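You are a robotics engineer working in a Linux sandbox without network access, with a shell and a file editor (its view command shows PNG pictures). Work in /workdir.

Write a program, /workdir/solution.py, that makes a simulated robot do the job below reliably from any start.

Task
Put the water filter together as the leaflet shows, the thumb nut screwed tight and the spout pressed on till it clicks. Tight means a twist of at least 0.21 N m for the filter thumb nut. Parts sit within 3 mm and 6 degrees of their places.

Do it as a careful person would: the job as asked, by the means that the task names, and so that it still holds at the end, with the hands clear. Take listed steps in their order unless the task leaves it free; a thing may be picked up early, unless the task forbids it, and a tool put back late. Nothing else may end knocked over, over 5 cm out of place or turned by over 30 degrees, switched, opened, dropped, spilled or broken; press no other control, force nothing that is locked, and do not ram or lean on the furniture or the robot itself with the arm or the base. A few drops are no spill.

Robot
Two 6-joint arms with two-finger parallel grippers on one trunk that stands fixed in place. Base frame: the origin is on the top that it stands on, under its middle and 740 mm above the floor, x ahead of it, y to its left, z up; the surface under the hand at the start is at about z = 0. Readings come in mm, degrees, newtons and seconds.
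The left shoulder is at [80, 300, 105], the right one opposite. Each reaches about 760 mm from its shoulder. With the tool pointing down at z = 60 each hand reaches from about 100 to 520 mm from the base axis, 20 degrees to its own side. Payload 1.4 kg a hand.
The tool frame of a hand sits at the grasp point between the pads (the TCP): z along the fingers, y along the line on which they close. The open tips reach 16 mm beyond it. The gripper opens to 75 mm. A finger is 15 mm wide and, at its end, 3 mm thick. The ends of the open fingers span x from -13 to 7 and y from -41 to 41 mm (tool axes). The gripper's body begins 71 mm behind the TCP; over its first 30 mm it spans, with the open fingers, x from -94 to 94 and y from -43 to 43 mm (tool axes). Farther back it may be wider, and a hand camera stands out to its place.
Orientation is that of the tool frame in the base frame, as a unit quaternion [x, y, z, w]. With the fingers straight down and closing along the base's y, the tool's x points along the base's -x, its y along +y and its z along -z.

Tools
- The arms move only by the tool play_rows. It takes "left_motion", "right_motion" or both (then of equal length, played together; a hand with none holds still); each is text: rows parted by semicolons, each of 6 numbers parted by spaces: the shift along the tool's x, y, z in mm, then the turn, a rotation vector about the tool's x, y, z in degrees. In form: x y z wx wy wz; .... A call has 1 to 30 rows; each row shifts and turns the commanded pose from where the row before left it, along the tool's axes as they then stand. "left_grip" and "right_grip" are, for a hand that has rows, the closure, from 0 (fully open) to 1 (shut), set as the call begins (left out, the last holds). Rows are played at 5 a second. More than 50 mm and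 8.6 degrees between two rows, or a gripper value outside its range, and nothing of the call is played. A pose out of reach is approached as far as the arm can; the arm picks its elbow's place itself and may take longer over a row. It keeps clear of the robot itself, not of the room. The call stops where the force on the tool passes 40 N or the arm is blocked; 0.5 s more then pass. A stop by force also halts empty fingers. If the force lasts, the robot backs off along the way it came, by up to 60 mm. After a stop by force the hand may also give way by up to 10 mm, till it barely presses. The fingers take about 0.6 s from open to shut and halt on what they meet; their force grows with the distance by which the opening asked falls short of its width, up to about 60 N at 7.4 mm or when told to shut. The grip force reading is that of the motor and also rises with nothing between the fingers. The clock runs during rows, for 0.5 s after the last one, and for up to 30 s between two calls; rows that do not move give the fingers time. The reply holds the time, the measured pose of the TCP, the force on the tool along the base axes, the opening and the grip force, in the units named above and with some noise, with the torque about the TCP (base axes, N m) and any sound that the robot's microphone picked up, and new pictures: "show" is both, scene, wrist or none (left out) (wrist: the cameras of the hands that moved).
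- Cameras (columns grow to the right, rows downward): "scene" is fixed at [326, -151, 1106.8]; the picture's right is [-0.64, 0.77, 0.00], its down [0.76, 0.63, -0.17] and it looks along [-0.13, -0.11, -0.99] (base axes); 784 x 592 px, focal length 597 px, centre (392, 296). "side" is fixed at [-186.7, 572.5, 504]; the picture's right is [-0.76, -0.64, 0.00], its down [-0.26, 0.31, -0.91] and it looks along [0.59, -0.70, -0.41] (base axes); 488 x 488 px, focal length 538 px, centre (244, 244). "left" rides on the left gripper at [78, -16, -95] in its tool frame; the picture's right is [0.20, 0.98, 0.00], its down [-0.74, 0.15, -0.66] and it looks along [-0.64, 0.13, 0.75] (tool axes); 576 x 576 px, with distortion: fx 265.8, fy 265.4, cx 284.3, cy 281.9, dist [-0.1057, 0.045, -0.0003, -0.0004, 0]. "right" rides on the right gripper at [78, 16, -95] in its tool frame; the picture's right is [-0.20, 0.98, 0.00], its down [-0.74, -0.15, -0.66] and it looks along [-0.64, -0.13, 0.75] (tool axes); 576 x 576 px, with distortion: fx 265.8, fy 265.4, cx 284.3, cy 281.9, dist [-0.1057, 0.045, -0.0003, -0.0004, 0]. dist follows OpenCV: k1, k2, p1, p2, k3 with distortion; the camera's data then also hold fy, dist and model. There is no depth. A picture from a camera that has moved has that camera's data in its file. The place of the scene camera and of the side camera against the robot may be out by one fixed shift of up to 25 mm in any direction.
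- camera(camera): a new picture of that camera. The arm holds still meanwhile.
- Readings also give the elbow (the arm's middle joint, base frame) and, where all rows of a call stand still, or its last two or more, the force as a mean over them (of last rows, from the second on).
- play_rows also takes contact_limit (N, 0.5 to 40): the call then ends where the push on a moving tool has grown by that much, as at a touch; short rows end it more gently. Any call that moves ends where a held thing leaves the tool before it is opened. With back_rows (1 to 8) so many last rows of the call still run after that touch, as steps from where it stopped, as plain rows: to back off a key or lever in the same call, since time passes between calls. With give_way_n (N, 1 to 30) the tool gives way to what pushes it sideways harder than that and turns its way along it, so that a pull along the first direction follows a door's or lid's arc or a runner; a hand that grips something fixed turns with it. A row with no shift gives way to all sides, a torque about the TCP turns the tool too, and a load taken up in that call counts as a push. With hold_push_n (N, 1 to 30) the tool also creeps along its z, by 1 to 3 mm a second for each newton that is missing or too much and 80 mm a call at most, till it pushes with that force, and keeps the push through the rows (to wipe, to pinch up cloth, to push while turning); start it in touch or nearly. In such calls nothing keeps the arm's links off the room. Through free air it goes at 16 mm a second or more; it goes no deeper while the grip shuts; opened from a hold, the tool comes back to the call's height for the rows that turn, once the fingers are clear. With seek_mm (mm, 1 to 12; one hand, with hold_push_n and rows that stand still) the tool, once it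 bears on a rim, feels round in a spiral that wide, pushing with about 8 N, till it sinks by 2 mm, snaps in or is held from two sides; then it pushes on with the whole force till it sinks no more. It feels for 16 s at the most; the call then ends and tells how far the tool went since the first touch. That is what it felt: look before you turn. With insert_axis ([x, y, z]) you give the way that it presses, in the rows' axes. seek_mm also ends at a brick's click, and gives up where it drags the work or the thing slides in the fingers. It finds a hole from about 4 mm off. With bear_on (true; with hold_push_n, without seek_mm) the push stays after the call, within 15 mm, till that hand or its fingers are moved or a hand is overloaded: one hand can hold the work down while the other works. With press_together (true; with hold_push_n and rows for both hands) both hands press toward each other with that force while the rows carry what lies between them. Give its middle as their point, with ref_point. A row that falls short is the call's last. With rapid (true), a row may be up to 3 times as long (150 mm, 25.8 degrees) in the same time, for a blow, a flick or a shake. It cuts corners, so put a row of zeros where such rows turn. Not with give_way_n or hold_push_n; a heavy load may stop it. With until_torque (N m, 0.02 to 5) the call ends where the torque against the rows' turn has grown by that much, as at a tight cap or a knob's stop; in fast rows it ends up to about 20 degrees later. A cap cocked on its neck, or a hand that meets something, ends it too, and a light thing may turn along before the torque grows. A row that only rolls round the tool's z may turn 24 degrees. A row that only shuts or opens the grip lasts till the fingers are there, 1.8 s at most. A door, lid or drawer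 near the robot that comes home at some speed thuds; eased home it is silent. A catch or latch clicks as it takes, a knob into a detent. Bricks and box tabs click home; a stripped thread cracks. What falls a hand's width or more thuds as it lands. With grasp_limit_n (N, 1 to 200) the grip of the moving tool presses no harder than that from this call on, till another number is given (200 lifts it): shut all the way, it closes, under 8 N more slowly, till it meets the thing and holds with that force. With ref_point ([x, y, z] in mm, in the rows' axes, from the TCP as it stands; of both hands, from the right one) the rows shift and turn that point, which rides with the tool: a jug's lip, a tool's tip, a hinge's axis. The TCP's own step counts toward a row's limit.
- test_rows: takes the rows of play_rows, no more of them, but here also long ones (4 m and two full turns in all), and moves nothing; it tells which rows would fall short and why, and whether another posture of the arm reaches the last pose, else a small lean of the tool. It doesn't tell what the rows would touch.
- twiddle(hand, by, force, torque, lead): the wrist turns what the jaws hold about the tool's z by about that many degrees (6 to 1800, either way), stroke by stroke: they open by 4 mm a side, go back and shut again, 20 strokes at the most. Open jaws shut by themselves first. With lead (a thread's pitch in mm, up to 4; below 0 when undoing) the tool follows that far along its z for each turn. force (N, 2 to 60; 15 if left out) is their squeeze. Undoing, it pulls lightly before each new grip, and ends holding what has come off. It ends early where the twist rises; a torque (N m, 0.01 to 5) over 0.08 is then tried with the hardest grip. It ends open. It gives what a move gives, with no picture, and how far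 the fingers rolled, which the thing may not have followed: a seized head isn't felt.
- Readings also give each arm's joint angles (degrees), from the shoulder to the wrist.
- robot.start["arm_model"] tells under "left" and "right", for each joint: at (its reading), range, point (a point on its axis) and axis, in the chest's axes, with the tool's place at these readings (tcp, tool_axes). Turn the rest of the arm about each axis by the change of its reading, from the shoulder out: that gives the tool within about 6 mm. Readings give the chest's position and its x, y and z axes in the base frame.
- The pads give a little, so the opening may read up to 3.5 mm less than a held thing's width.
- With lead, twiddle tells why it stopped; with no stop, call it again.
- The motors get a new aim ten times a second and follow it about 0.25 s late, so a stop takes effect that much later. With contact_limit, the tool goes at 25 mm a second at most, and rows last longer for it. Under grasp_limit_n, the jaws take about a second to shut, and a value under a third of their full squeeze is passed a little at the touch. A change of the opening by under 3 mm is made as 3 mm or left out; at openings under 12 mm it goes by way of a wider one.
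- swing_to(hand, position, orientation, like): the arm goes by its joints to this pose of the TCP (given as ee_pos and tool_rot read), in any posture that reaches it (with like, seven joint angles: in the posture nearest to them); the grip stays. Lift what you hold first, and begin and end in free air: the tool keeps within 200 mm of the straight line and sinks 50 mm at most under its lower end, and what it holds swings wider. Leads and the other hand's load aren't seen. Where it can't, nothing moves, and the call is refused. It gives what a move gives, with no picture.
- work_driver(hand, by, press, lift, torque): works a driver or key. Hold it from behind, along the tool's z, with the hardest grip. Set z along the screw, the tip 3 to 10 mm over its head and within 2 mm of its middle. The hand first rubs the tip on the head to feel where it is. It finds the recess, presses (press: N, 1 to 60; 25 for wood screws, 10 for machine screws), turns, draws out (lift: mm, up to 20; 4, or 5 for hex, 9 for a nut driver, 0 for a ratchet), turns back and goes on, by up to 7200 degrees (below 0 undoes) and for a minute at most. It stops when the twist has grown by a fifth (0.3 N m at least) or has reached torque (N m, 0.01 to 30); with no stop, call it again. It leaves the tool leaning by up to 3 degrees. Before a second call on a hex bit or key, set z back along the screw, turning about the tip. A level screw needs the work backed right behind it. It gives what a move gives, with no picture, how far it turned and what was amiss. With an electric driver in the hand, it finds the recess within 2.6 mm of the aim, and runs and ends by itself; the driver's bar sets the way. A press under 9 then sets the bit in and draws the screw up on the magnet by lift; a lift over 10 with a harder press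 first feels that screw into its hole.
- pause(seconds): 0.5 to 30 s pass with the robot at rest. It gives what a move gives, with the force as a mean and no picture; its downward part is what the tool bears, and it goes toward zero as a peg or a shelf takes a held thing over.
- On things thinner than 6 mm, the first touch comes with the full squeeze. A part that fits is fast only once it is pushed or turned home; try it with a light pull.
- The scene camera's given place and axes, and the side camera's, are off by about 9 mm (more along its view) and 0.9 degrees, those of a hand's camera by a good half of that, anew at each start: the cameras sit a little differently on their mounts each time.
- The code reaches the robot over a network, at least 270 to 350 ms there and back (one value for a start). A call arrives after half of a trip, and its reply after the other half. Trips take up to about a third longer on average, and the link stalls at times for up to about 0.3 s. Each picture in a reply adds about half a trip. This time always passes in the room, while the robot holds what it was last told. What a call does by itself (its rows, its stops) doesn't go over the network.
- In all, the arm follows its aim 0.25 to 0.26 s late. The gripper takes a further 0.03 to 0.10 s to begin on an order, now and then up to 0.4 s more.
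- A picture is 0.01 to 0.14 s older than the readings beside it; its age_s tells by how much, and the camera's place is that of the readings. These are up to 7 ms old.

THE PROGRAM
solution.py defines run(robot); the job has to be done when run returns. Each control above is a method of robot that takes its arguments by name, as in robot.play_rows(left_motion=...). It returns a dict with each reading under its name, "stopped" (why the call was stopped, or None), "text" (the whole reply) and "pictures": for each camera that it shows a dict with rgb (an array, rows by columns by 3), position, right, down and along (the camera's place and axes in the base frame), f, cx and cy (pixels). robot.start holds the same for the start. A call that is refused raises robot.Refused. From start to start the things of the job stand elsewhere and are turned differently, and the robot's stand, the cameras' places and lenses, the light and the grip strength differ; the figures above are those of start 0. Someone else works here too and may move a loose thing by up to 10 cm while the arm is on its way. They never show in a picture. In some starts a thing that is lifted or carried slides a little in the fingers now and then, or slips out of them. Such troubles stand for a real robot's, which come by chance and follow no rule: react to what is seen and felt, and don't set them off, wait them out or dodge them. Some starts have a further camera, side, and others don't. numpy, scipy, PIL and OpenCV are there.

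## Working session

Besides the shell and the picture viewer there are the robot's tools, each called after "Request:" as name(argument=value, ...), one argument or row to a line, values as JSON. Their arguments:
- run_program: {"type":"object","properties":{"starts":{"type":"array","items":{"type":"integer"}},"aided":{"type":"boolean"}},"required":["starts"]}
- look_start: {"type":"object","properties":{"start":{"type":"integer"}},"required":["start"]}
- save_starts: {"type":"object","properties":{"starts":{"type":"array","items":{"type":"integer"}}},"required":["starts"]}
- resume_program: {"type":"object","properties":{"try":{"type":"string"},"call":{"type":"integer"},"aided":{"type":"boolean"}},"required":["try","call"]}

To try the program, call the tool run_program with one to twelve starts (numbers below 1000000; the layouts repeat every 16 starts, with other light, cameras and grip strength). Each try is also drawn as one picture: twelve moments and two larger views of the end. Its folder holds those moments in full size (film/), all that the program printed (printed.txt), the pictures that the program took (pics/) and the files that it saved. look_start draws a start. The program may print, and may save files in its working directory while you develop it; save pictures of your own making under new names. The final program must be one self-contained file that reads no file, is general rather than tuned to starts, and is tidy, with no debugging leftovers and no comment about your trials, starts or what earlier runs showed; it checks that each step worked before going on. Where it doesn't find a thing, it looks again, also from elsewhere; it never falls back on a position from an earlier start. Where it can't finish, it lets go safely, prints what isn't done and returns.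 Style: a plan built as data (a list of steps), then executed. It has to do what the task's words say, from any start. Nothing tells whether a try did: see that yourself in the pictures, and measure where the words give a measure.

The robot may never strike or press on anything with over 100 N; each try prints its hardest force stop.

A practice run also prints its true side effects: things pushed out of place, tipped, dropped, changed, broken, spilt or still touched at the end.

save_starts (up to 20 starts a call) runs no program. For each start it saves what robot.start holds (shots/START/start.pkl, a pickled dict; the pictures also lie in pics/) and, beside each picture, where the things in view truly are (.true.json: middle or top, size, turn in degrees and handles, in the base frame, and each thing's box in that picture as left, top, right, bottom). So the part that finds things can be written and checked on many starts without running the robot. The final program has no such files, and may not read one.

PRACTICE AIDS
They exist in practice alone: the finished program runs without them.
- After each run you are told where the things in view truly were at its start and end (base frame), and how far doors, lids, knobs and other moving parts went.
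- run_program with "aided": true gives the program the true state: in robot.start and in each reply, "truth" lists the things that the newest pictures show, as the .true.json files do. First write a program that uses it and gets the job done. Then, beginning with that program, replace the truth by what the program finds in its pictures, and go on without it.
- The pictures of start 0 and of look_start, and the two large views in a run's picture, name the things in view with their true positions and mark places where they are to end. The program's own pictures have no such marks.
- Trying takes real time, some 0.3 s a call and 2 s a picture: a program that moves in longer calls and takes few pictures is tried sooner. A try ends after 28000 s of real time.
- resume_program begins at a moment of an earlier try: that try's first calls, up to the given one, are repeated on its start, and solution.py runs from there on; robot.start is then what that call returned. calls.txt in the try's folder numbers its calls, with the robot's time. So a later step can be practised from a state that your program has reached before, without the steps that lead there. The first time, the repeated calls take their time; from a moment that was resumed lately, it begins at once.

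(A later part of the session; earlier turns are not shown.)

```bash
cd /workdir && cat src/f_arm.py src/g_cell.py
```

```text
# ---------------------------------------------------------------- arms

class Trouble(Exception):
    """A step cannot be done."""


class Mishap(Trouble):
    """A step went wrong in a way that a new attempt may put right."""


class Arm:
    """One arm: where its hand truly is, and how to lead its joints through their friction."""

    BAND = np.array([0.55, 1.3, 1.1, 1.6, 1.35, 1.0])
    SAG = np.array([0.0, 0.07, 0.22, 0.28, 0.48, 0.0])
    LASH = np.array([0.18, 0.05, 0.03, 0.06, 0.2, 0.05])
    SLACK = np.array([0.07, 0.04, 0.04, 0.08, 0.1, 0.1])
    STIFFNESS = np.array([80.0, 80.0, 80.0, 30.0, 30.0, 30.0])

    def __init__(self, robot, belief, name):
        self.robot, self.belief, self.name = robot, belief, name
        self.side = 1 if name == "left" else -1
        self.stand = np.round(robot.start["chest position"]) + [60.0, 300.0 * self.side, 0.0]
        self.foot = Frame(belief, Pose(turn(EY, -0.6), self.stand), [8.0, 4.0, 2.0, 0.35, 0.7, 0.05])
        self.errors = np.array([np.zeros(6), self.SAG, self.LASH, np.zeros(6)])
        belief.join(self, np.r_[0.6, 0.8, 1.2, 2.0, 1.8, 2.8, 0.4 * self.SAG, 0.5 * self.LASH, self.SLACK])
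        self.play = np.stack([np.zeros(6), self.BAND], 1)
        self.doubt = np.array([np.diag([0.5, 0.15 * band]) ** 2 for band in self.BAND])
        self.lean = np.zeros(6)
        self.read(robot.start)
        self.command = self.q.copy()
        mount = self.read_pose.inverse() * told_pose(robot.start["pictures"][name])
        self.camera = Frame(belief, mount, [4.5, 3.5, 5.0, 0.35, 0.35, 0.35], self)
        self.fingers = Thing(belief, "fingers", Pose(), np.zeros(6), self, finger_shape(OPEN, self.side))
        self.held, self.finger_looks, self.parked, self.heard = None, 0, False, ""

    # -- the true pose

    def shift(self, step):
        self.errors += step.reshape(4, 6)
        self.links = None

    def terms(self, q, lean):
        """What each row of `errors` is multiplied by: offset, sag, backlash and slack."""
        return np.array([np.ones(6), Kinematics.loads(q), -lean, np.ones(6)])

    def angles(self):
        return self.q + np.sum(self.errors * self.terms(self.q, self.lean), 0)

    def linkage(self):
        if self.links is None:
            self.links = Kinematics.linkage(self.angles())
        return self.links

    @property
    def pose(self):
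        return self.foot.pose * self.linkage()[2]

    def jacobian(self):
        points, axes, tool = self.linkage()
        turned = self.foot.pose.axes
        joints = np.vstack([turned @ np.radians(np.cross(axes, tool.origin - points)).T, turned @ axes.T])
        result = levered(self.foot.jacobian(), turned @ tool.origin)
        result[:, self.slots] = np.hstack([joints * term for term in self.terms(self.q, self.lean)])
        return result

    def aim(self, pose):
        """The motor angles at which the tool truly has this pose."""
        links = Kinematics.inverse(self.foot.pose.inverse() * pose)
        return links - np.sum(self.errors * self.terms(links, np.zeros(6)), 0)

    def reached(self, q):
        """The true pose of the tool at these motor angles."""
        return self.foot.pose * Kinematics.forward(q + np.sum(self.errors * self.terms(q, np.zeros(6)), 0))

    def trimmed(self, goal, point, tilt=0.8, yaw=6.0):
        """A pose close to the goal that asks no joint for a step too small to free it.

        `point` is the spot of the tool that matters most; `tilt` and `yaw` are the degrees
        that count as much as a third of a millimetre there.
        """
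        want, have = Kinematics.inverse(self.foot.pose.inverse() * goal), self.angles()
        points, axes, tool = Kinematics.linkage(want)
        effect = np.vstack([np.radians(np.cross(axes, tool(point) - points)).T * 3.0, axes.T / [[tilt], [tilt], [yaw]]])
        choices = []
        for moving in map(np.array, product((False, True), repeat=6)):
            miss = have - want
            miss[moving] = np.linalg.lstsq(effect[:, moving], -effect[:, ~moving] @ miss[~moving], rcond=None)[0]
            if np.all(np.abs(want + miss - have)[moving] > 0.3):
                choices.append((np.sum((effect @ miss) ** 2) + np.sum((0.15 * effect[:, moving]) ** 2), want + miss))
        return self.foot.pose * Kinematics.forward(min(choices, key=lambda choice: choice[0])[1])

    # -- driving

    def read(self, reply):
        self.reply = dict(reply, pictures=dict(reply.get("pictures") or {}))
        self.read_pose = Pose(Rotation.from_quat(reply[self.name + "_tool_rot"]).as_matrix(), reply[self.name + "_ee_pos"])
        self.gap = reply[self.name + "_finger_gap"]
        self.force = np.array(reply[self.name + "_ft_force"], float)
        self.torque = np.array(reply[self.name + "_torque"], float)
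        self.q = Kinematics.inverse(Pose(self.read_pose.axes, self.read_pose.origin - self.stand))
        self.links = None

    def moved(self, reply):
        """Take in the reply to a call that may have moved the arm."""
        before = self.q
        self.read(reply)
        self.heard += str(reply.get("heard", ""))
        travel = self.q - before
        self.lean = np.clip(self.lean + travel / 0.25, -1.0, 1.0)
        keep = np.exp(-np.abs(travel) / 6.0 - 0.03)
        self.errors[3] *= keep
        self.belief.loosen(self.slots[18:], self.SLACK * np.sqrt(1 - keep ** 2), keep)

    def send(self, commands, grip=None, **options):
        """Play a list of commanded joint angles as rows; tell whether all were played."""
        poses = [Kinematics.forward(q) for q in [self.command] + list(commands)]
        steps = [a.inverse() * b for a, b in zip(poses, poses[1:])]
        options[self.name + "_motion"] = "; ".join(
            " ".join("%.3f" % v for v in np.r_[step.origin, rotvec(step.axes)]) for step in steps)
        if grip is not None:
            options[self.name + "_grip"] = float(np.clip(1.0 - grip / OPEN, 0.0, 1.0))
        self.moved(self.robot.play_rows(**options))
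        self.command = np.array(commands[-1])
        stop = self.reply["stopped"] or next((value for key, value in self.reply.items() if "out of reach" in key), None)
        if stop:
            self.lose_command()
            if "until_torque" not in options:
                raise Mishap("the %s arm was stopped (%s)" % (self.name, stop))
        return not stop

    def lose_command(self):
        self.command = self.q.copy()
        self.play[:, 0] = 0.0
        self.doubt[:, 0, :] = self.doubt[:, :, 0] = 0.0
        self.doubt[:, 0, 0] = 1.0

    def learn(self, sense, stuck, travel):
        """Update offset and band width of the joints that were last led in `sense`."""
        for j in range(6):
            self.doubt[j] += np.diag([0.002, 0.001]) * min(travel + 3.0, 25.0)
            if sense[j]:
                row = np.array([1.0, sense[j]])
                gain = self.doubt[j] @ row / (row @ self.doubt[j] @ row + 0.15 ** 2)
                self.play[j] += gain * (self.command[j] - self.q[j] - 0.15 * sense[j] * stuck[j] - row @ self.play[j])
                self.doubt[j] -= np.outer(gain, row @ self.doubt[j])
        self.play[:, 1] = np.clip(self.play[:, 1], 0.4 * self.BAND, 2.5 * self.BAND)

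    def follow(self, path, wait=0, rest=3, free=np.inf, **options):
        """Take the joints through a list of angles, leading each by its dead band.

        The bands are learnt from moves that end within `free` mm, and so have met nothing.
        """
        start = self.q.copy()
        commands, sense, run = [], np.zeros(6), np.zeros(6)
        last = start - self.errors[2] * self.lean
        for q in path:
            moving = np.abs(q - last) > 0.08
            now = np.where(moving, np.sign(q - last), sense)
            run = np.where(now == sense, run, 0.0) + np.abs(q - last) * moving
            sense, last = now, np.where(moving, q, last)
            lead = np.where(sense, q + sense * (self.play[:, 1] + self.errors[2]), start)
            commands.append(np.clip(lead + self.play[:, 0], Kinematics.LOW + 0.3, Kinematics.HIGH - 0.3))
        commands = [self.command] * wait + self.spaced(commands, 2.8 if options.get("rapid") else 1.0) + [commands[-1]] * rest
        whole, self.parked = True, False
        while whole and commands:
            count = len(commands) if len(commands) <= 30 else 26
            whole, commands = self.send(commands[:count], **options), commands[count:]
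        if whole and np.linalg.norm(self.reached(path[-1])(TIPS) - self.pose(TIPS)) < free:
            self.learn(sense * (run > 0.2), np.abs(self.q - start) < 0.1, np.abs(self.q - start).max())
        return whole

    def spaced(self, commands, pace=1.0):
        """The same commands with further ones between them, so that no row is too long."""
        result, last = [], self.command
        for q in commands:
            step = Kinematics.forward(q).minus(Kinematics.forward(last))
            count = int(max(np.linalg.norm(step[:3]) / 42.0, np.linalg.norm(step[3:]) / 7.5, np.abs(q - last).max() / 9.0) / pace) + 1
            result += [last + (q - last) * (k + 1) / count for k in range(count)]
            last = q
        return result

    def line(self, start, end, speed):
        """Joint angles along a straight line, a set for each row, slowing down toward the end."""
        step = end.minus(start)
        count = int(max(np.linalg.norm(step[:3]) / speed, np.linalg.norm(step[3:]) / 6.0)) + 1
        shares = [(k + 1) / count for k in range(count - 1)] + [1 - 0.35 / count, 1 - 0.1 / count, 1.0]
        return [self.aim(start.nudged(step * share)) for share in shares]

    def glide(self, pose, speed=20.0, **options):
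        if Kinematics.margin(self.aim(pose)) < -3.0:
            raise Mishap("the %s arm does not reach far enough" % self.name)
        return self.follow(self.line(self.pose, pose, speed), **options)

    def grip(self, width, rows=5, **options):
        return self.send([self.command] * rows, grip=width, **options)

    def bearing_down(self, q, force):
        """The motor angles that press the fingertips straight down with a force, against something at `q`."""
        points, axes, tool = Kinematics.linkage(q)
        levers = np.cross(axes, tool(TIPS) - points)[:, 2] / 1000.0
        return q - np.degrees(force * levers / self.STIFFNESS)

    def balls(self, pose):
        """The arm with its tool at a pose, as balls (x, y, z, radius) in the room."""
        joints = self.foot.pose(Kinematics.linkage(self.aim(pose))[0][[0, 2, 3]])
        links = np.vstack([np.linspace(joints[0], joints[1], 5), np.linspace(joints[1], joints[2], 6)])
        hand = hand_balls(self.gap, self.side)[::3]
        return np.vstack([np.c_[links, np.full(len(links), 50.0)], np.c_[pose(hand[:, :3]), hand[:, 3] + 10.0]])


# ---------------------------------------------------------------- the work place

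TABLE = np.array([[80.0, -800.0], [540.0, 750.0]])
ON_RIBS = ("ring", "disc")
ON_TABLE = ("tray", "base")
PARKING = {"left": 26.0, "right": -70.0}


def thing_balls(thing):
    """A held thing as small balls along its edges, in its holder's axes."""
    middles = thing.shape.pieces[::3, :3]
    return np.c_[thing.local(middles), np.abs(thing.shape.pieces[::3, 6])]


def room_to(thing, points):
    """How far each point is from a thing."""
    local = thing.pose.inverse()(points)
    if thing.kind == "tray":
        out = np.max(np.abs(local[:, :2]) - [111.0, 131.0], 1)
        rim = np.hypot(np.maximum(np.abs(out) - 4.0, 0.0), np.maximum(local[:, 2] - 19.0, 0.0))
        return np.where(out < 0.0, np.minimum(rim, local[:, 2] - TRAY_FLOOR), rim)
    if thing.kind == "ribs":
        return np.linalg.norm(np.maximum(np.abs(np.abs(local) - [9.0, 0.0, 0.0]) - [1.5, 28.0, RIBS], 0.0), axis=1)
    x, inner, outer, low, high = np.array(thing.shape.tubes + thing.shape.hull).T[:, :, None]
    out, up = np.hypot(local[:, 0] - x, local[:, 1]) - outer, np.maximum(local[:, 2] - high, low - local[:, 2])
    return np.min(np.hypot(np.maximum(out, 0.0), np.maximum(up, 0.0)) + np.minimum(np.maximum(out, up), 0.0), 0)


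def self_room(q, balls):
    """How far the hand's balls are from the arm's own foot and upper arm."""
    elbow, _, tool = Kinematics.chain(q)
    points, room = tool(balls[:, :3]), np.inf
    for start, end, radius in ((-105.0 * EZ, np.zeros(3), 58.0), (20.0 * heading(q[0]), elbow, 50.0)):
        share = np.clip((points - start) @ (end - start) / np.sum((end - start) ** 2), 0.0, 1.0)
        room = min(room, np.min(np.linalg.norm(points - start - np.outer(share, end - start), axis=1) - balls[:, 3]) - radius)
    return room


class Cell:
    """The robot and the things around it: looking, and getting about without touching."""

    WANTED = (("tray", "tray", "base"),
              ("ring", "disc", "disc", "disc", "carbon cartridge", "resin cartridge", "mineral cartridge", "lid", "nut"),
              ("sleeve",), ("spout",))

    def __init__(self, robot):
        self.robot, self.belief = robot, Belief()
        self.arms = [Arm(robot, self.belief, name) for name in ("left", "right")]
        self.scene = Frame(self.belief, told_pose(robot.start["pictures"]["scene"]), [18.0, 18.0, 20.0, 0.8, 0.8, 0.8])
        self.resting = {arm.name: arm.balls(self.roost(arm, PARKING[arm.name])) for arm in self.arms}
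        self.things = []
        self.unseen = [Thing(self.belief, kind, Pose(), np.zeros(6)) for kind in sum(self.WANTED, ())]

    def all(self, kind):
        return [thing for thing in self.things if thing.kind == kind]

    def other(self, arm):
        return self.arms[1 - self.arms.index(arm)]

    # -- looking

    def picture(self, arm):
        """A new view from a hand's camera, with the hand itself left out."""
        arm.send([arm.command], show="wrist")
        view = View(arm.reply["pictures"].pop(arm.name), arm.camera)
        if arm.gap > OPEN - 1.0 and arm.finger_looks < 4:
            absorb(self.belief, view, [arm.fingers], [])
            arm.finger_looks += arm.fingers.found
        for block in hand_blocks(arm.gap):
            view.block(arm.camera.local.inverse()(block))
        return view

    def look(self, arm):
        """Bring all that a hand's camera shows up to date."""
        view = self.picture(arm)
        self.belief.loosen(arm.slots[:6], np.full(6, 0.02))
        loose = [thing for thing in self.things if not thing.parent]
        for thing in loose:
            thing.loosen(lying(0.15, 0.05 * thing.shape.turned))
        absorb(self.belief, view, [thing for thing in self.things if thing.kind != "ribs"], self.things)
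        for thing in loose:
            if thing.found:
                self.confirm(thing)
            elif thing.shown > 0.6:
                thing.doubt()
        self.gather(view)
        return view

    def overview(self):
        """Search the scene camera's picture, with the arms left out."""
        view = View(self.robot.camera(camera="scene")["pictures"]["scene"], self.scene)
        cube = np.mgrid[-1:2:2, -1:2:2, -1:2:2].reshape(3, -1).T
        for arm in self.arms:
            joints = arm.foot.pose(arm.linkage()[0][[0, 2, 3]])
            for a, b in zip(joints, [*joints[1:], arm.pose.origin]):
                view.block(self.scene.pose.inverse()(np.vstack([a + 35.0 * cube, b + 35.0 * cube])))
        self.gather(view)
        return view

    def confirm(self, thing):
        """Note that a close look has shown a thing; a ring or disc is first seen on its two ribs."""
        if thing.kind in ON_RIBS and not thing.confirmed and thing.pose.origin[2] > RIBS - 2.0:
            tray = min(self.all("tray"), key=lambda tray: np.linalg.norm(tray.pose.origin - thing.pose.origin))
            place = Pose(None, at_height(tray.pose.inverse()(thing.pose.origin), 0.0))
            self.things.append(Thing(self.belief, "ribs", place, np.zeros(6), tray))
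        thing.confirmed, thing.doubted = True, False

    # -- searching

    def on_tray(self, points, margin=0.0):
        return np.any([np.all(np.abs(tray.pose.inverse()(points)[..., :2]) < np.array([108.0, 128.0]) - margin, -1)
                       for tray in self.all("tray")] or [np.zeros(points.shape[:-1], bool)], 0)

    def places(self, thing, points):
        """The places over these points of the table at which a thing could stand."""
        laid_out = not thing.confirmed and thing.kind not in ON_TABLE
        free = self.on_tray(points, 8.0) if laid_out else np.ones(len(points), bool)
        z = np.where(self.on_tray(points) & (thing.kind not in ON_TABLE), RIBS if laid_out and thing.kind in ON_RIBS else TRAY_FLOOR, 0.0)
        for other in self.things:
            apart = np.linalg.norm((points - other.pose.origin)[:, :2], axis=1)
            if other.kind == "ribs" and thing.kind not in ON_TABLE:
                z[apart < 12.0] = RIBS
            elif other is not thing and not other.parent and not other.doubted and (other.kind == "tray") == (thing.kind == "tray"):
                free &= apart > 0.85 * (other.shape.radius + thing.shape.radius)
        return (points * [1.0, 1.0, 0.0] + np.outer(z, EZ))[free]

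    def traces(self, thing, view):
        """Good sightings of a thing; the clear sleeve and the shiny spout take several close views."""
        views, least = [view], 0.42
        if thing.kind in ("sleeve", "spout"):
            if view.camera is self.scene:
                return []
            views = thing.clues = (thing.clues + [view])[-3:]
            least = {"sleeve": (0.52, 0.42, 0.4), "spout": (1.0, 0.48, 0.44)}[thing.kind][len(views) - 1]
        known = [other for other in self.things if other.standing() and not other.doubted and thing.kind not in ON_TABLE]
        low, high = thing.pose.origin + np.array([[-thing.stray], [thing.stray]]) if thing.confirmed else TABLE
        found = sightings([unexplained(each, known) for each in views], thing.shape, low, high, lambda points: self.places(thing, points))
        return [(score, pose) for score, pose in found if score > least]

    def gather(self, view):
        """Search a view for what has not been seen yet or is no longer where it was; the clearest first."""
        for kinds in self.WANTED:
            sought = [thing for thing in self.unseen + [thing for thing in self.things if thing.doubted] if thing.kind in kinds]
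            offers = [(score, thing, pose) for thing in sought for score, pose in self.traces(thing, view)]
            for score, thing, pose in sorted(offers, key=lambda offer: -offer[0]):
                if thing in sought and len(self.places(thing, pose.origin[None])):
                    sought.remove(thing)
                    self.adopt(view, thing, pose)
                    note("spotted", thing.kind, "%.2f" % score, thing.pose.origin, "%.0f" % bearing(thing.pose.axes[:, 0]))

    def adopt(self, view, thing, pose):
        """Take a thing to be where a search of this view has shown it."""
        thing.put(pose, lying(60.0, 20.0 * thing.shape.turned))
        if thing in self.unseen:
            self.unseen.remove(thing)
            self.things.append(thing)
        self.belief.cover, _ = refine(self.belief, view, [thing], self.things, self.belief.cover,
                                      np.zeros(len(self.belief.cover)), (1.3, 1.0, 0.8))
        thing.loosen(lying(0.3, 0.3 * thing.shape.turned) * np.linalg.norm(view.eye.origin - pose.origin) / view.focal[0])
        thing.doubted, thing.clues = False, []

    def lookouts(self, thing):
        """Take one view after another in which a thing may show: near its last place, then all round."""
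        centres = [tray.pose.origin for tray in self.all("tray")]
        if thing.confirmed:
            last = at_height(thing.pose.origin, 20.0)
            centres = [last] + [last + 0.8 * thing.stray * heading(a) for a in range(0, 360, 60)]
        holder = next((arm for arm in self.arms if arm.held), None)
        for k, centre in enumerate(centres):
            for swing in (0.0, 60.0, -60.0) if k == 0 or not thing.confirmed else (0.0,):
                yield self.inspect(centre, swing, holder)
            yield self.overview()
        for arm in [holder] if holder else self.arms:
            for out in (-40.0, -10.0, 20.0):
                self.perch(arm, out * arm.side)
                yield self.overview()
                yield self.look(arm)

    def hunt(self, thing):
        """Look from here and there till a thing is found."""
        views = self.lookouts(thing)
        while thing in self.unseen or thing.doubted:
            if next(views, "none left") == "none left":
                raise Trouble("the %s is nowhere to be seen" % thing.kind)

    # -- getting about

    def clearance(self, arm, pose, gap=None, skip=()):
        """The least distance of the hand, and of what it holds, from the table, the things and the other arm."""
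        balls = hand_balls(arm.gap if gap is None else gap, arm.side)
        if arm.held and arm.held not in skip:
            balls = np.vstack([balls, thing_balls(arm.held)])
        points = pose(balls[:, :3])
        room = np.minimum(points[:, 2], np.linalg.norm(points[:, :2], axis=1) - 55.0)
        for thing in self.things:
            if thing.standing() and thing not in skip:
                room = np.minimum(room, room_to(thing, points))
        others = self.resting[self.other(arm).name]
        room = np.minimum(room, np.min(np.linalg.norm(points[:, None] - others[:, :3], axis=2) - others[:, 3], 1) - 45.0)
        return np.min(room - balls[:, 3])

    def ease(self, arm, pose):
        """Degrees to the nearest joint stop at a pose, or less where the hand nears its own arm."""
        q = arm.aim(pose)
        return min(Kinematics.margin(q), self_room(q, hand_balls(OPEN, arm.side)[::2]) / 2.0)

    def raised(self, arm, pose, z):
        """The pose lifted to a height, leaning outward as far as the wrist needs there."""
        across = heading(bearing(pose.origin - arm.stand) - 90.0)
        poses = [Pose(turn(across, lean) @ pose.axes, at_height(pose.origin, max(z, pose.origin[2]))) for lean in range(0, 60, 2)]
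        return max(poses, key=lambda each: min(Kinematics.margin(arm.aim(each)), 3.5))

    def route(self, arm, goal):
        """Joint angles that take the hand to a pose, no higher over the things than is needed."""
        start, routes, balls = arm.pose, [], hand_balls(OPEN, arm.side)[::2]
        enough = min(22.0, self.clearance(arm, start) - 1.5, self.clearance(arm, goal) - 1.5)
        for z in [0.0] + list(np.arange(max(min(start.origin[2], goal.origin[2]), 60.0) + 20.0, 330.0, 25.0)):
            first, last = (self.raised(arm, pose, z) if z > pose.origin[2] else pose for pose in (start, goal))
            a, b = arm.aim(first), arm.aim(last)
            if z > 0.0 and min(Kinematics.margin(a), Kinematics.margin(b)) < -3.0:
                continue
            count = int(max(np.abs(b - a).max() / 5.5, np.linalg.norm(last.origin - first.origin) / 32.0)) + 2
            middle = [a + (b - a) * share for share in np.sin(np.linspace(0, np.pi / 2, count + 3)[1:]) ** 2]
            path = ((arm.line(start, first, 25.0)[:-2] if first is not start else []) + middle
                    + (arm.line(last, goal, 25.0) if last is not goal else []))
            room = min(min(self.clearance(arm, arm.reached(q)), self_room(q, balls) + 15.0) for q in path)
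            routes.append((room, path))
            if room > enough:
                break
        return max(routes, key=lambda route: route[0])[1]

    def travel(self, arm, goal, **options):
        """Take the hand to a pose in free air, with the other arm out of the way."""
        if self.ease(arm, goal) < -3.0:
            raise Mishap("the %s arm does not reach far enough" % arm.name)
        self.park(self.other(arm))
        arm.follow(self.route(arm, goal), **options)

    def rise(self, arm, z=225.0):
        """Straight up out of whatever stands around the hand."""
        start = arm.pose
        if start.origin[2] < z - 5.0:
            count = int((z - start.origin[2]) / 16.0) + 2
            arm.follow([arm.aim(self.raised(arm, start, each)) for each in np.linspace(start.origin[2], z, count)[1:]])

    def roost(self, arm, out):
        return Pose(attitude(out, 28.0), at_height(arm.stand + 200.0 * heading(out), 250.0))

    def perch(self, arm, out):
        self.travel(arm, self.roost(arm, out))

    def park(self, arm):
        if not arm.parked:
            arm.follow(self.route(arm, self.roost(arm, PARKING[arm.name])))
            arm.parked = True

    def vantage(self, arm, point, swing):
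        """A pose from which the hand's camera looks down at a point, about `swing` off the way out from its arm."""
        choices, outward = [], bearing(point - arm.stand)
        for lean, roll, aside in product(np.arange(6.0, 52.0, 8.0), np.arange(-110.0, 111.0, 20.0), np.arange(-80.0, 81.0, 20.0)):
            axes = attitude(outward + aside, lean) @ turn(EZ, roll)
            eye = Pose(axes) * arm.camera.local
            for tilt, height in product((28.0, 18.0), (230.0, 185.0)):
                ray = eye.axes @ turn(EX, tilt) @ EZ
                pose = Pose(axes, point - eye.origin - ray * (point[2] - height - eye.origin[2]) / ray[2])
                twisted = abs(wrap(bearing(pose.origin - arm.stand) - outward - aside))
                choices.append((6.0 * ray[2] - tilt / 15.0 - height / 60.0 + abs(wrap(bearing(ray) - outward - swing)) / 20.0 + twisted / 40.0, pose))
        return next((pose for _, pose in sorted(choices, key=lambda choice: choice[0])
                     if self.ease(arm, pose) > 4.0 and self.clearance(arm, pose) > 20.0), None)

    def inspect(self, point, swing=0.0, arm=None):
        """Look down at a point, with a hand that is busy or else with the one that suits best."""
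        for arm in [arm] if arm else sorted(self.arms, key=lambda arm: abs(np.linalg.norm(point - arm.stand) - 400.0)):
            pose = self.vantage(arm, point, swing)
            if pose:
                self.travel(arm, pose)
                return self.look(arm)
        return None
```

```bash
cd /workdir && sed -n 1,260p src/h_job.py
```

```text
# ---------------------------------------------------------------- holds

class Grip:
    """How a kind of part is held: `holds` are poses of the tool in the part's axes, best first."""

    def __init__(self, width, spare, force, holds):
        self.width, self.open, self.force, self.holds = width, min(width + spare, OPEN), force, holds


def pinch(axes, point, depth=11.0):
    """The tool's pose with a point between the pads, `depth` beyond the TCP."""
    return Pose(axes, np.asarray(point, float) - axes @ [(depth - 15.0) / 2.0, 0.0, depth])


def round_grip(width, force, z, leans, depth=11.0):
    return Grip(width, 16.0, force, [pinch(attitude(0.0, lean), [0.0, 0.0, z], depth) for lean in leans])


def spout_holds(leans):
    return [pinch(attitude(yaw, lean), [0.0, 0.0, 94.0]) for lean in leans for yaw in (0.0, 180.0)]


GRIPS = {
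    "ring": Grip(4.0, 9.0, 15.0, [pinch(turn(EY, -lean) @ attitude(yaw, 0.0), [-26.0, 0.0, 2.0], 13.0)
                                  for lean in (25.0, 33.0) for yaw in (90.0, -90.0)]),
    "disc": round_grip(44.0, 18.0, 4.2, (16.0, 24.0, 32.0, 40.0), 13.5),
    "sleeve": round_grip(55.5, 15.0, 85.0, (26.0, 34.0, 42.0, 50.0)),
    "lid": round_grip(59.0, 20.0, 12.0, (14.0, 22.0, 30.0, 38.0)),
    "nut": round_grip(31.0, 20.0, 12.0, (12.0, 20.0, 28.0, 36.0)),
    "spout": Grip(7.4, 20.0, 45.0, spout_holds((18.0, 26.0, 34.0, 42.0))),
}
GRIPS.update({name + " cartridge": round_grip(44.0, 18.0, 20.0, (16.0, 24.0, 32.0, 40.0)) for name in ("carbon", "resin", "mineral")})
ROD_TOP, ROD_SHOULDER = 164.0, 134.0
NIPPLE_TOP, SPOUT_SEAT = 39.0, 26.0
NUT_START, NUT_SEAT = 159.3, 152.0
TWIST = 0.31


# ---------------------------------------------------------------- the job

class Job:
    """The steps of the work. Each checks its result and raises Trouble where that is wanting."""

    def __init__(self, cell):
        self.cell = cell
        self.base = next(thing for thing in cell.unseen + cell.things if thing.kind == "base")
        self.arm, self.source = cell.arms[0], None
        self.fitted, self.idle_twists = [], []

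    def part(self, kind):
        """The next part of a kind, searched for if need be."""
        loose = [thing for thing in self.cell.all(kind) if thing not in self.fitted]
        loose.sort(key=lambda thing: thing.standing() * (1e4 * (thing.parent is None) + 1e4 * thing.doubted
                                                         + np.linalg.norm(thing.pose.origin - self.base.pose.origin)))
        thing = (loose + [thing for thing in self.cell.unseen if thing.kind == kind])[0]
        self.cell.hunt(thing)
        self.cell.hunt(self.base)
        return thing

    # -- choosing

    def spins(self, arm, hold, origins):
        """(cost, poses) for a round part upright at some places, with the hand leaning away from its arm first."""
        radial = bearing(origins[0] - arm.stand) - bearing(hold.axes[:, 2])
        return [(abs(aside) / 30.0, [Pose(turn(EZ, radial + aside), origin) for origin in origins])
                for aside in sorted(np.arange(-120.0, 121.0, 10.0), key=abs)]

    def sources(self, thing, arm, hold):
        return [(0.0, [thing.pose])] if thing.shape.turned else self.spins(arm, hold, [thing.pose.origin])

    def targets(self, thing, arm, hold):
        if thing.kind == "spout":
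            return [(abs(off) / 60.0, [self.base.pose * Pose(turn(EZ, off), [NIPPLE, 0.0, z]) for z in (NIPPLE_TOP + 20.0, SPOUT_SEAT)])
                    for off in sorted(np.arange(-120.0, 121.0, 10.0), key=abs)]
        return self.spins(arm, hold, [self.base.pose([0.0, 0.0, z]) for z in (ROD_TOP + 20.0, ROD_TOP - 8.0)])

    def stance(self, thing, arm, hold, options):
        """The merit of the best of some (cost, poses of a part) for a hold, and its first pose."""
        cell, grip, best = self.cell, GRIPS[thing.kind], (-np.inf, None)
        for cost, poses in options:
            if best[0] > 8.0 - cost:
                break
            merit = min(8.0, *(cell.ease(arm, pose * hold) for pose in poses))
            if merit > 0.0:
                merit = min(merit, 4.0 + 8.0 * min(cell.clearance(arm, pose * hold, gap, [thing])
                                                   for pose in poses for gap in (grip.open, grip.width)))
            best = max(best, (merit - cost * (merit > 0.0) * min(merit, 8.0) / 8.0, poses[0]), key=lambda pair: pair[0])
        return best

    def choose(self, thing):
        """The arm for a part, and the tool's pose in the part's axes, that suit both picking and fitting."""
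        choices = []
        for arm in self.cell.arms:
            for rank, hold in enumerate(GRIPS[thing.kind].holds):
                merit, pose = self.stance(thing, arm, hold, self.sources(thing, arm, hold))
                if merit > -3.0:
                    merit = min(merit, self.stance(thing, arm, hold, self.targets(thing, arm, hold))[0])
                choices.append((merit - 0.5 * rank * (merit > 0.0) * min(merit, 8.0) / 8.0, arm, thing.pose.inverse() * pose * hold))
        merit, arm, grasp = max(choices, key=lambda choice: choice[0])
        note("choose", thing.kind, arm.name, np.array([c[0] for c in choices]))
        if merit < -3.0:
            raise Trouble("no hand can get at the %s" % thing.kind)
        return arm, grasp

    # -- picking

    def approach(self, thing, arm, grasp):
        """Bring the open fingers round a part by sight."""
        cell, self.arm = self.cell, arm
        top = np.max(thing.pose(thing.shape.pieces[:, :3])[:, 2])
        clear = top - (thing.pose * grasp)([0.0, 0.0, 16.0])[2]
        for lift, move in ((clear + 45.0, cell.travel), (clear + 8.0, Arm.glide)):
            goal = thing.pose * grasp
            move(arm, cell.raised(arm, goal, goal.origin[2] + lift), grip=GRIPS[thing.kind].open)
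            cell.look(arm)
            if not thing.found and not thing.parent and not thing.doubted:
                cell.look(arm)
            moved = (thing.pose * grasp).minus(goal)
            if thing.doubted or self.base.doubted and thing.parent or np.linalg.norm(moved[:3]) > 12.0 or np.linalg.norm(moved[3:]) > 15.0:
                raise Mishap("the %s is not where it was" % thing.kind)
        arm.glide(arm.trimmed(thing.pose * grasp, TIPS), 8.0)
        note("at", arm.pose.minus(thing.pose * grasp))

    def seize(self, thing):
        arm, grip = self.arm, GRIPS[thing.kind]
        arm.grip(0.0, rows=8, grasp_limit_n=grip.force)
        note("gap", arm.gap)
        if not max(grip.width - 5.0, 0.8) < arm.gap < grip.width + 3.5:
            raise Mishap("the fingers did not get the %s" % thing.kind)
        self.source = thing.pose
        thing.put(thing.pose, np.zeros(6), arm)
        thing.loosen([1.2, 1.5, 1.2, 2.0, 3.0, 2.0], TIPS)
        arm.held = thing

    def pick(self, thing):
        arm, grasp = self.choose(thing)
        self.approach(thing, arm, grasp)
        self.seize(thing)
        if not self.threaded(thing):
            self.cell.rise(arm, arm.pose.origin[2] + 45.0)
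        self.watch()
        note("in hand", thing.local.minus(grasp.inverse()), np.degrees(thing.pose.axes[:2, 2]))

    def holding(self):
        return self.arm.held and self.arm.gap > max(GRIPS[self.arm.held.kind].width - 9.0, 0.8)

    def watch(self):
        """Look, allowing for the held part to have moved in the fingers."""
        arm, thing = self.arm, self.arm.held
        thing.loosen([0.5, 0.2, 0.5, 0.4, 1.5, 0.4], TIPS)
        view = self.cell.look(arm)
        if not self.holding():
            raise Mishap("the %s has slipped out" % thing.kind)
        for slide in (2.5, 6.0):
            if not thing.found:
                thing.loosen([slide, 0.3, slide, 1.0, 2.5 * slide, 1.0], TIPS)
                absorb(self.cell.belief, view, [thing], self.cell.things)
                note("slid?", thing.found, thing.match)

    # -- placing

    def axis(self, thing):
        """Where on the base a part goes, and the height of the pin that it goes onto."""
        return (NIPPLE, NIPPLE_TOP) if thing.kind == "spout" else (0.0, ROD_TOP)

    def offset(self, thing):
        """A part's place, measured from the foot of its pin in the base's axes."""
        return self.base.pose.inverse()(thing.pose.origin) - self.axis(thing)[0] * EX

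    def threaded(self, thing):
        offset = self.offset(thing)
        return offset[2] < self.axis(thing)[1] - 2.0 and np.linalg.norm(offset[:2]) < (20.0 if thing.kind in ("ring", "sleeve") else 6.0)

    def over(self, z, aside=(0.0, 0.0), axes=None):
        """The tool's pose with the held part upright on its pin's axis, its foot at a height."""
        thing = self.arm.held
        place = self.base.pose([self.axis(thing)[0] + aside[0], aside[1], z])
        return Pose(righted(thing.pose.axes) if axes is None else axes, place) * thing.local.inverse()

    def lower(self, z, aside=(0.0, 0.0), **options):
        """Take the held part along its pin's axis; tell how far above that height it has stayed."""
        arm = self.arm
        arm.glide(arm.trimmed(self.over(z, aside), arm.held.local.origin), 8.0, **options)
        note_offset(self, arm, z)
        return self.offset(arm.held)[2] - z

    def carry(self):
        """Bring the held part over its pin, following the base if that has been moved."""
        cell, arm, thing = self.cell, self.arm, self.arm.held
        for _ in range(4):
            cell.hunt(self.base)
            hold = thing.local.inverse()
            merit, pose = self.stance(thing, arm, hold, self.targets(thing, arm, hold))
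            if merit < -3.0:
                self.put_back()
                raise Mishap("the %s cannot be fitted as it is held" % thing.kind)
            cell.travel(arm, pose * hold)
            self.watch()
            if self.base.found and np.linalg.norm(self.offset(thing)[:2]) < 12.0:
                return
        raise Mishap("the base does not show under the %s" % thing.kind)

    def slide(self, heights):
        """Lower the held part through some (height, slack) pairs, centring it anew wherever it catches."""
        thing, top = self.arm.held, self.axis(self.arm.held)[1]
        if not self.threaded(thing):
            self.lower(top + 6.0)
            self.watch()
            if self.base.doubted or np.linalg.norm(self.offset(thing)[:2]) > 8.0:
                raise Mishap("the base has been moved")
            if np.linalg.norm(self.offset(thing)[:2]) > 0.8:
                self.lower(top + 5.0)
        for z, slack in heights:
            for aside in [(0.0, 0.0)] * 2 + [1.6 * heading(a) for a in range(0, 360, 90)]:
                if z > self.offset(thing)[2] or self.lower(z, aside, free=slack + 1.0) < slack:
                    break
                self.lower(self.offset(thing)[2] + 6.0)
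                self.watch()
            else:
                raise Mishap("the %s catches on its way down" % thing.kind)

    def lowest(self, seat):
        """The least height to which the hand can take the held part without meeting anything."""
        thing = self.arm.held
        return next((z for z in np.arange(seat, ROD_TOP - 9.0, 1.5)
                     if self.cell.ease(self.arm, self.over(z)) > 1.0
                     and self.cell.clearance(self.arm, self.over(z), GRIPS[thing.kind].open, [thing]) > 2.0), max(seat, ROD_TOP - 9.0))

    def release(self, z, play):
        """Let go of the held part, which should come to rest at a height on its pin."""
        arm, thing = self.arm, self.arm.held
        arm.grip(GRIPS[thing.kind].open)
        arm.held = None
        pose = Pose(righted(thing.pose.axes), self.base.pose([self.axis(thing)[0], 0.0, z]))
        thing.put(pose, [play, play, 1.0, 0.7, 0.7, 2.0 * thing.shape.turned], self.base)

    def put_back(self):
        """Set the held part down where it was taken from."""
        cell, arm, thing = self.cell, self.arm, self.arm.held
        goal = self.source * thing.local.inverse()
        cell.travel(arm, cell.raised(arm, goal, goal.origin[2] + 40.0))
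        arm.glide(goal, 8.0, free=0.0)
        arm.grip(GRIPS[thing.kind].open)
        arm.held = None
        thing.put(self.source, lying(2.5, 4.0 * thing.shape.turned))
        cell.rise(arm)

    def check_seat(self, thing, seat):
        """See that a part lies at its height on the rod, and not caught above it."""
        cell, arm = self.cell, self.arm
        cell.rise(arm, 205.0)
        views = [cell.look(arm)]
        if not thing.found:
            views += [view for view in [cell.inspect(thing.pose.origin, 50.0, arm)] if view]
        note("seat", thing.found, self.offset(thing))
        if not thing.found and not self.base.doubted:
            play = 3.0 if thing.kind in ("ring", "sleeve") else 0.7
            places = self.base.pose(np.mgrid[-2:3, -2:3, seat:ROD_TOP + 2.0].reshape(3, -1).T * [play, play, 1.0])
            scores = likeness(views, thing.shape, thing.pose.axes, places, 0.0, 90)
            note("scan", scores.max(), self.base.pose.inverse()(places[np.argmax(scores)]))
```

```bash
cd /workdir && sed -n 260,480p src/h_job.py; cat src/i_plan.py
```

```text
            note("scan", scores.max(), self.base.pose.inverse()(places[np.argmax(scores)]))
            if scores.max() > 0.45:
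                thing.put(Pose(thing.pose.axes, places[np.argmax(scores)]), [1.0, 1.0, 1.0, 2.0, 2.0, 0.0], self.base)
        if self.offset(thing)[2] > seat + 3.0 or np.linalg.norm(self.offset(thing)[:2]) > 3.5:
            raise Mishap("the %s does not sit in its place" % thing.kind)

    # -- the steps

    def survey(self):
        cell = self.cell
        for arm in cell.arms:
            cell.rise(arm)
            cell.park(arm)
        cell.overview()
        for thing in [thing for thing in cell.unseen if thing.kind in ON_TABLE]:
            cell.hunt(thing)
        for tray in cell.all("tray"):
            for swing in (0.0, 60.0, -60.0):
                cell.inspect(tray.pose.origin, swing)
        for thing in list(cell.unseen):
            cell.hunt(thing)
        cell.inspect(self.base.pose([20.0, 0.0, 40.0]))

    def onto_pin(self, kind):
        """Get the next part of a kind into a hand, and over its pin if it is not yet on it."""
        thing = self.arm.held or self.part(kind)
        if not self.arm.held:
            self.pick(thing)
        if not self.threaded(thing):
            self.carry()
        return thing

    def thread(self, kind, seat):
        """Put a part onto the rod and see it down to its seat."""
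        thing = self.onto_pin(kind)
        end = self.lowest(seat + 1.0)
        self.slide([(z, 6.0) for z in (ROD_TOP - 10.0, ROD_SHOULDER - 10.0) if z > end + 4.0] + [(end, 4.0 if kind in ("sleeve", "lid") else 6.0)])
        self.release(seat, 1.5 if kind in ("ring", "sleeve") else 0.6)
        self.check_seat(thing, seat)
        self.fitted.append(thing)

    def start(self, kind, z):
        """Stand the nut or the spout loosely on its pin."""
        thing = self.onto_pin(kind)
        self.slide([(z - 2.0, 4.5)])
        self.release(z, 0.4)
        self.cell.look(self.arm)
        note("stands", thing.found, self.offset(thing), np.degrees(thing.pose.axes[:2, 2]))

    def on_nut(self, arm, lean, angle):
        nut = self.cell.all("nut")[0]
        return pinch(attitude(bearing(self.base.pose.origin - arm.stand) + angle, lean), self.base.pose([0.0, 0.0, nut.local.origin[2] + 12.0]))

    def sweep(self):
        """The arm, its lean, and the angles between which it can turn the nut."""
        choices = []
        for arm, lean in product(self.cell.arms, (12.0, 17.0, 23.0, 30.0, 38.0, 46.0)):
            ends = [next((a for a in sense * np.arange(0.0, 100.0, 4.0) if self.cell.ease(arm, self.on_nut(arm, lean, a + 4.0 * sense)) < 3.0),
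                         sense * 100.0) for sense in (1.0, -1.0)]
            choices.append((ends[0] - ends[1] - 2.0 * lean, arm, lean, *ends))
        _, arm, lean, high, low = max(choices, key=lambda choice: choice[0])
        if high - low < 40.0:
            raise Trouble("no hand can turn the nut")
        return arm, lean, high, low

    def wind_back(self, arm, lean, angle):
        """Take the open fingers round the nut to an angle, and centre them on it by sight."""
        nut, grip = self.cell.all("nut")[0], GRIPS["nut"]
        if arm is self.arm and np.linalg.norm(arm.pose(TIPS) - nut.pose([0.0, 0.0, 12.0])) < 9.0:
            now = wrap(bearing(-arm.pose.axes[:, 0]) - bearing(self.base.pose.origin - arm.stand))
            angles = np.r_[np.linspace(now, angle, int(abs(angle - now) / 17.0) + 2)[1:-1], angle - 5.0, angle - 1.5, angle]
            arm.follow([arm.aim(self.on_nut(arm, lean, a)) for a in angles], rapid=True, free=0.0)
        else:
            self.approach(nut, arm, nut.pose.inverse() * self.on_nut(arm, lean, angle))
        nut.loosen([0.1, 0.1, 0.5, 0.1, 0.1, 0.0])
        self.base.loosen(lying(0.8, 2.0))
        self.cell.look(arm)
        miss = np.linalg.norm(arm.pose(TIPS) - self.on_nut(arm, lean, angle)(TIPS))
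        note("nut", nut.found, nut.local.origin, "miss %.1f" % miss, "base", self.base.pose.origin[:2], "%.1f" % bearing(self.base.pose.axes[:, 0]))
        if self.base.doubted or miss > (grip.open - grip.width) / 2.0:
            raise Mishap("the nut is not between the fingers")
        if miss > 1.2:
            arm.glide(arm.trimmed(self.on_nut(arm, lean, angle), TIPS))

    def wind(self, arm, lean, angles, push, **options):
        """Turn the gripped nut through some angles, bearing down on it; gives the twist that is read."""
        arm.follow([arm.bearing_down(arm.aim(self.on_nut(arm, lean, a)), push) for a in angles], rest=2, free=0.0, **options)
        note("wind", "%.0f" % angles[-1], "T %.2f" % arm.torque[2], "F", arm.force, "gap", arm.gap, "off", self.base.pose.inverse()(arm.pose(TIPS)))
        if arm.gap < GRIPS["nut"].width - 6.0:
            raise Mishap("the nut has left the fingers")
        return arm.torque[2]

    def run_down(self):
        """Turn the nut with a light grip, stroke by stroke, till it bears on the lid."""
        arm, lean, high, low = self.sweep()
        note("sweep", arm.name, lean, high, low)
        for _ in range(int(4000.0 / (high - low))):
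            self.wind_back(arm, lean, high)
            angles = np.linspace(high, low, int((high - low) / 15.0) + 2)[1:]
            twist = self.wind(arm, lean, angles, 1.5, wait=3, grip=0.0, grasp_limit_n=12.0, rapid=True, until_torque=0.25)
            arm.grip(GRIPS["nut"].open, rows=2)
            if self.cell.all("nut")[0].local.origin[2] < NUT_SEAT + 2.5 and twist > np.median(self.idle_twists or [0.1]) + 0.07:
                return
            self.idle_twists.append(twist)
        raise Trouble("the nut does not go down")

    def tighten(self):
        """Turn the nut on in small steps, with a firm grip, till the twist is well over what is asked."""
        arm, lean, high, low = self.sweep()
        idle = np.median(self.idle_twists or [0.1])
        for _ in range(4):
            self.wind_back(arm, lean, high - 5.0)
            arm.grip(0.0, grasp_limit_n=32.0)
            for angle in np.arange(high - 17.0, low, -12.0):
                twist = self.wind(arm, lean, [angle + 6.0, angle], 8.0) - idle
                if twist > TWIST:
                    break
            self.wind(arm, lean, [angle + 1.0], 0.0)
            arm.grip(GRIPS["nut"].open)
            if twist > TWIST:
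                self.cell.rise(arm)
                self.fitted += self.cell.all("nut")
                return
        raise Trouble("the nut does not get tight")

    def aim_spout(self):
        """Take hold of the spout where it stands on the nipple, and turn it to point outward."""
        cell, spout = self.cell, self.cell.all("spout")[0]
        for _ in range(3):
            yaw, choices = bearing(spout.local.axes[:, 0]), []
            for arm, (rank, hold), share in product(cell.arms, enumerate(spout_holds((12.0, 6.0, 18.0, 26.0))), (1.0, 0.6)):
                poses = [self.base.pose * Pose(turn(EZ, yaw * (1.0 - k)), spout.local.origin) for k in (0.0, share / 2.0, share)]
                merit = self.stance(spout, arm, hold, [(0.0, poses)])[0]
                choices.append((min(merit, 5.0) - 0.3 * rank * (merit > 0.0) - 4.0 * (share < 1.0), arm, hold, share))
            merit, arm, hold, share = max(choices, key=lambda choice: choice[0])
            note("spout yaw %.1f" % yaw, arm.name, share, merit, bearing(hold.axes[:, 2]), np.degrees(np.arccos(-hold.axes[2, 2])))
            self.approach(spout, arm, hold)
            self.seize(spout)
            self.watch()
            for _ in range(2):
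                self.turn_spout(yaw * (1.0 - share))
            if share == 1.0:
                return
            self.release(SPOUT_SEAT + 1.0, 0.4)
        raise Trouble("the spout cannot be turned outward")

    def turn_spout(self, yaw):
        arm, spout = self.arm, self.arm.held
        pose = self.base.pose.inverse() * spout.pose
        now = bearing(pose.axes[:, 0])
        if abs(now - yaw) > 1.2:
            yaws = np.r_[np.linspace(now, yaw, int(abs(now - yaw) / 5.0) + 2)[1:], yaw]
            arm.follow([arm.aim(self.over(pose.origin[2], axes=self.base.pose.axes @ turn(EZ, a))) for a in yaws], free=0.0)
            self.base.loosen(lying(0.5, 0.7))
            self.watch()
        note("turned", self.offset(spout), "%.1f" % bearing((self.base.pose.inverse() * spout.pose).axes[:, 0]), np.degrees(spout.pose.axes[:2, 2]), arm.force)

    def press_spout(self):
        """Press the spout down harder and harder till it clicks, and see that it points outward."""
        spout = self.cell.all("spout")[0]
        if self.arm.held:
            self.release(SPOUT_SEAT + 1.0, 0.4)
        self.aim_spout()
        arm = self.arm
        rest = arm.q + arm.play[:, 0]
        for force in np.arange(8.0, 45.0, 5.0):
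            if "snap" in "".join(each.heard for each in self.cell.arms) or arm.force[2] > 33.0:
                break
            arm.send(arm.spaced([arm.bearing_down(rest, force)]) + [arm.bearing_down(rest, force)] * 3)
            note("press", force, arm.force, arm.torque, self.offset(spout), arm.heard)
        arm.send(arm.spaced([rest]) + [rest])
        self.release(SPOUT_SEAT, 0.4)
        self.cell.look(arm)
        self.cell.rise(arm)
        self.cell.look(arm)
        note("spout", spout.found, self.offset(spout), bearing(spout.local.axes[:, 0]))
        if "snap" not in "".join(each.heard for each in self.cell.arms):
            raise Mishap("the spout has not clicked")
        if abs(bearing(spout.local.axes[:, 0])) > 3.5:
            raise Mishap("the spout does not point outward")

    def withdraw(self):
        for arm in self.cell.arms:
            self.cell.park(arm)

    # -- when things go wrong

    def regroup(self):
        """Get the hand into free air after a mishap, with what it still holds."""
        cell, arm, thing = self.cell, self.arm, self.arm.held
        if thing and not self.holding():
            arm.held = None
            if self.threaded(thing):
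                thing.put(thing.pose, [1.0, 1.0, 1.0, 1.0, 1.0, 2.0 * thing.shape.turned], self.base)
            else:
                thing.put(Pose(righted(thing.pose.axes), at_height(thing.pose.origin, 0.0)), np.zeros(6))
                thing.doubt(250.0)
        if not arm.held:
            arm.grip(min(arm.gap + 16.0, OPEN))
        if not arm.held or not self.threaded(thing):
            cell.rise(arm, max(225.0, arm.pose.origin[2] + 20.0 * bool(arm.held)))

    def leave_off(self):
        """Let go safely and take the hands out of the way."""
        if self.holding() and not self.threaded(self.arm.held):
            self.put_back()
        self.arm.grip(min(self.arm.gap + 16.0, OPEN))
        self.arm.held = None
        self.cell.rise(self.arm)
        self.withdraw()


# ---------------------------------------------------------------- the plan

PLAN = [
    ("find the parts", Job.survey, ()),
    ("fit the seal ring", Job.thread, ("ring", 22.0)),
    ("fit the first strainer disc", Job.thread, ("disc", 22.0)),
    ("fit the carbon cartridge", Job.thread, ("carbon cartridge", 29.0)),
    ("fit the second strainer disc", Job.thread, ("disc", 59.0)),
    ("fit the resin cartridge", Job.thread, ("resin cartridge", 66.0)),
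    ("fit the third strainer disc", Job.thread, ("disc", 96.0)),
    ("fit the mineral cartridge", Job.thread, ("mineral cartridge", 103.0)),
    ("fit the sleeve", Job.thread, ("sleeve", 26.0)),
    ("fit the lid", Job.thread, ("lid", 136.0)),
    ("set the thumb nut on the rod", Job.start, ("nut", NUT_START)),
    ("run the thumb nut down", Job.run_down, ()),
    ("screw the thumb nut tight", Job.tighten, ()),
    ("set the spout on its nipple", Job.start, ("spout", SPOUT_SEAT + 1.0)),
    ("press the spout on", Job.press_spout, ()),
    ("take the hands clear", Job.withdraw, ()),
]
ATTEMPTS = 6


def carry_out(job, label, action, arguments):
    """Do one step, starting it anew after a mishap."""
    for attempt in range(ATTEMPTS):
        try:
            if attempt:
                job.regroup()
            return action(job, *arguments)
        except Mishap as mishap:
            print("%s: %s" % (label, mishap))
    raise Trouble("it went wrong %d times" % ATTEMPTS)


def run(robot):
    job = Job(Cell(robot))
    for done, step in enumerate(PLAN):
        try:
            carry_out(job, *step)
        except (Trouble, robot.Refused) as trouble:
            print("Stopped: %s. Not done: %s." % (trouble, "; ".join(label for label, _, _ in PLAN[done:])))
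            with suppress(Trouble, robot.Refused):
                job.leave_off()
            return
    print("The water filter is assembled.")
```

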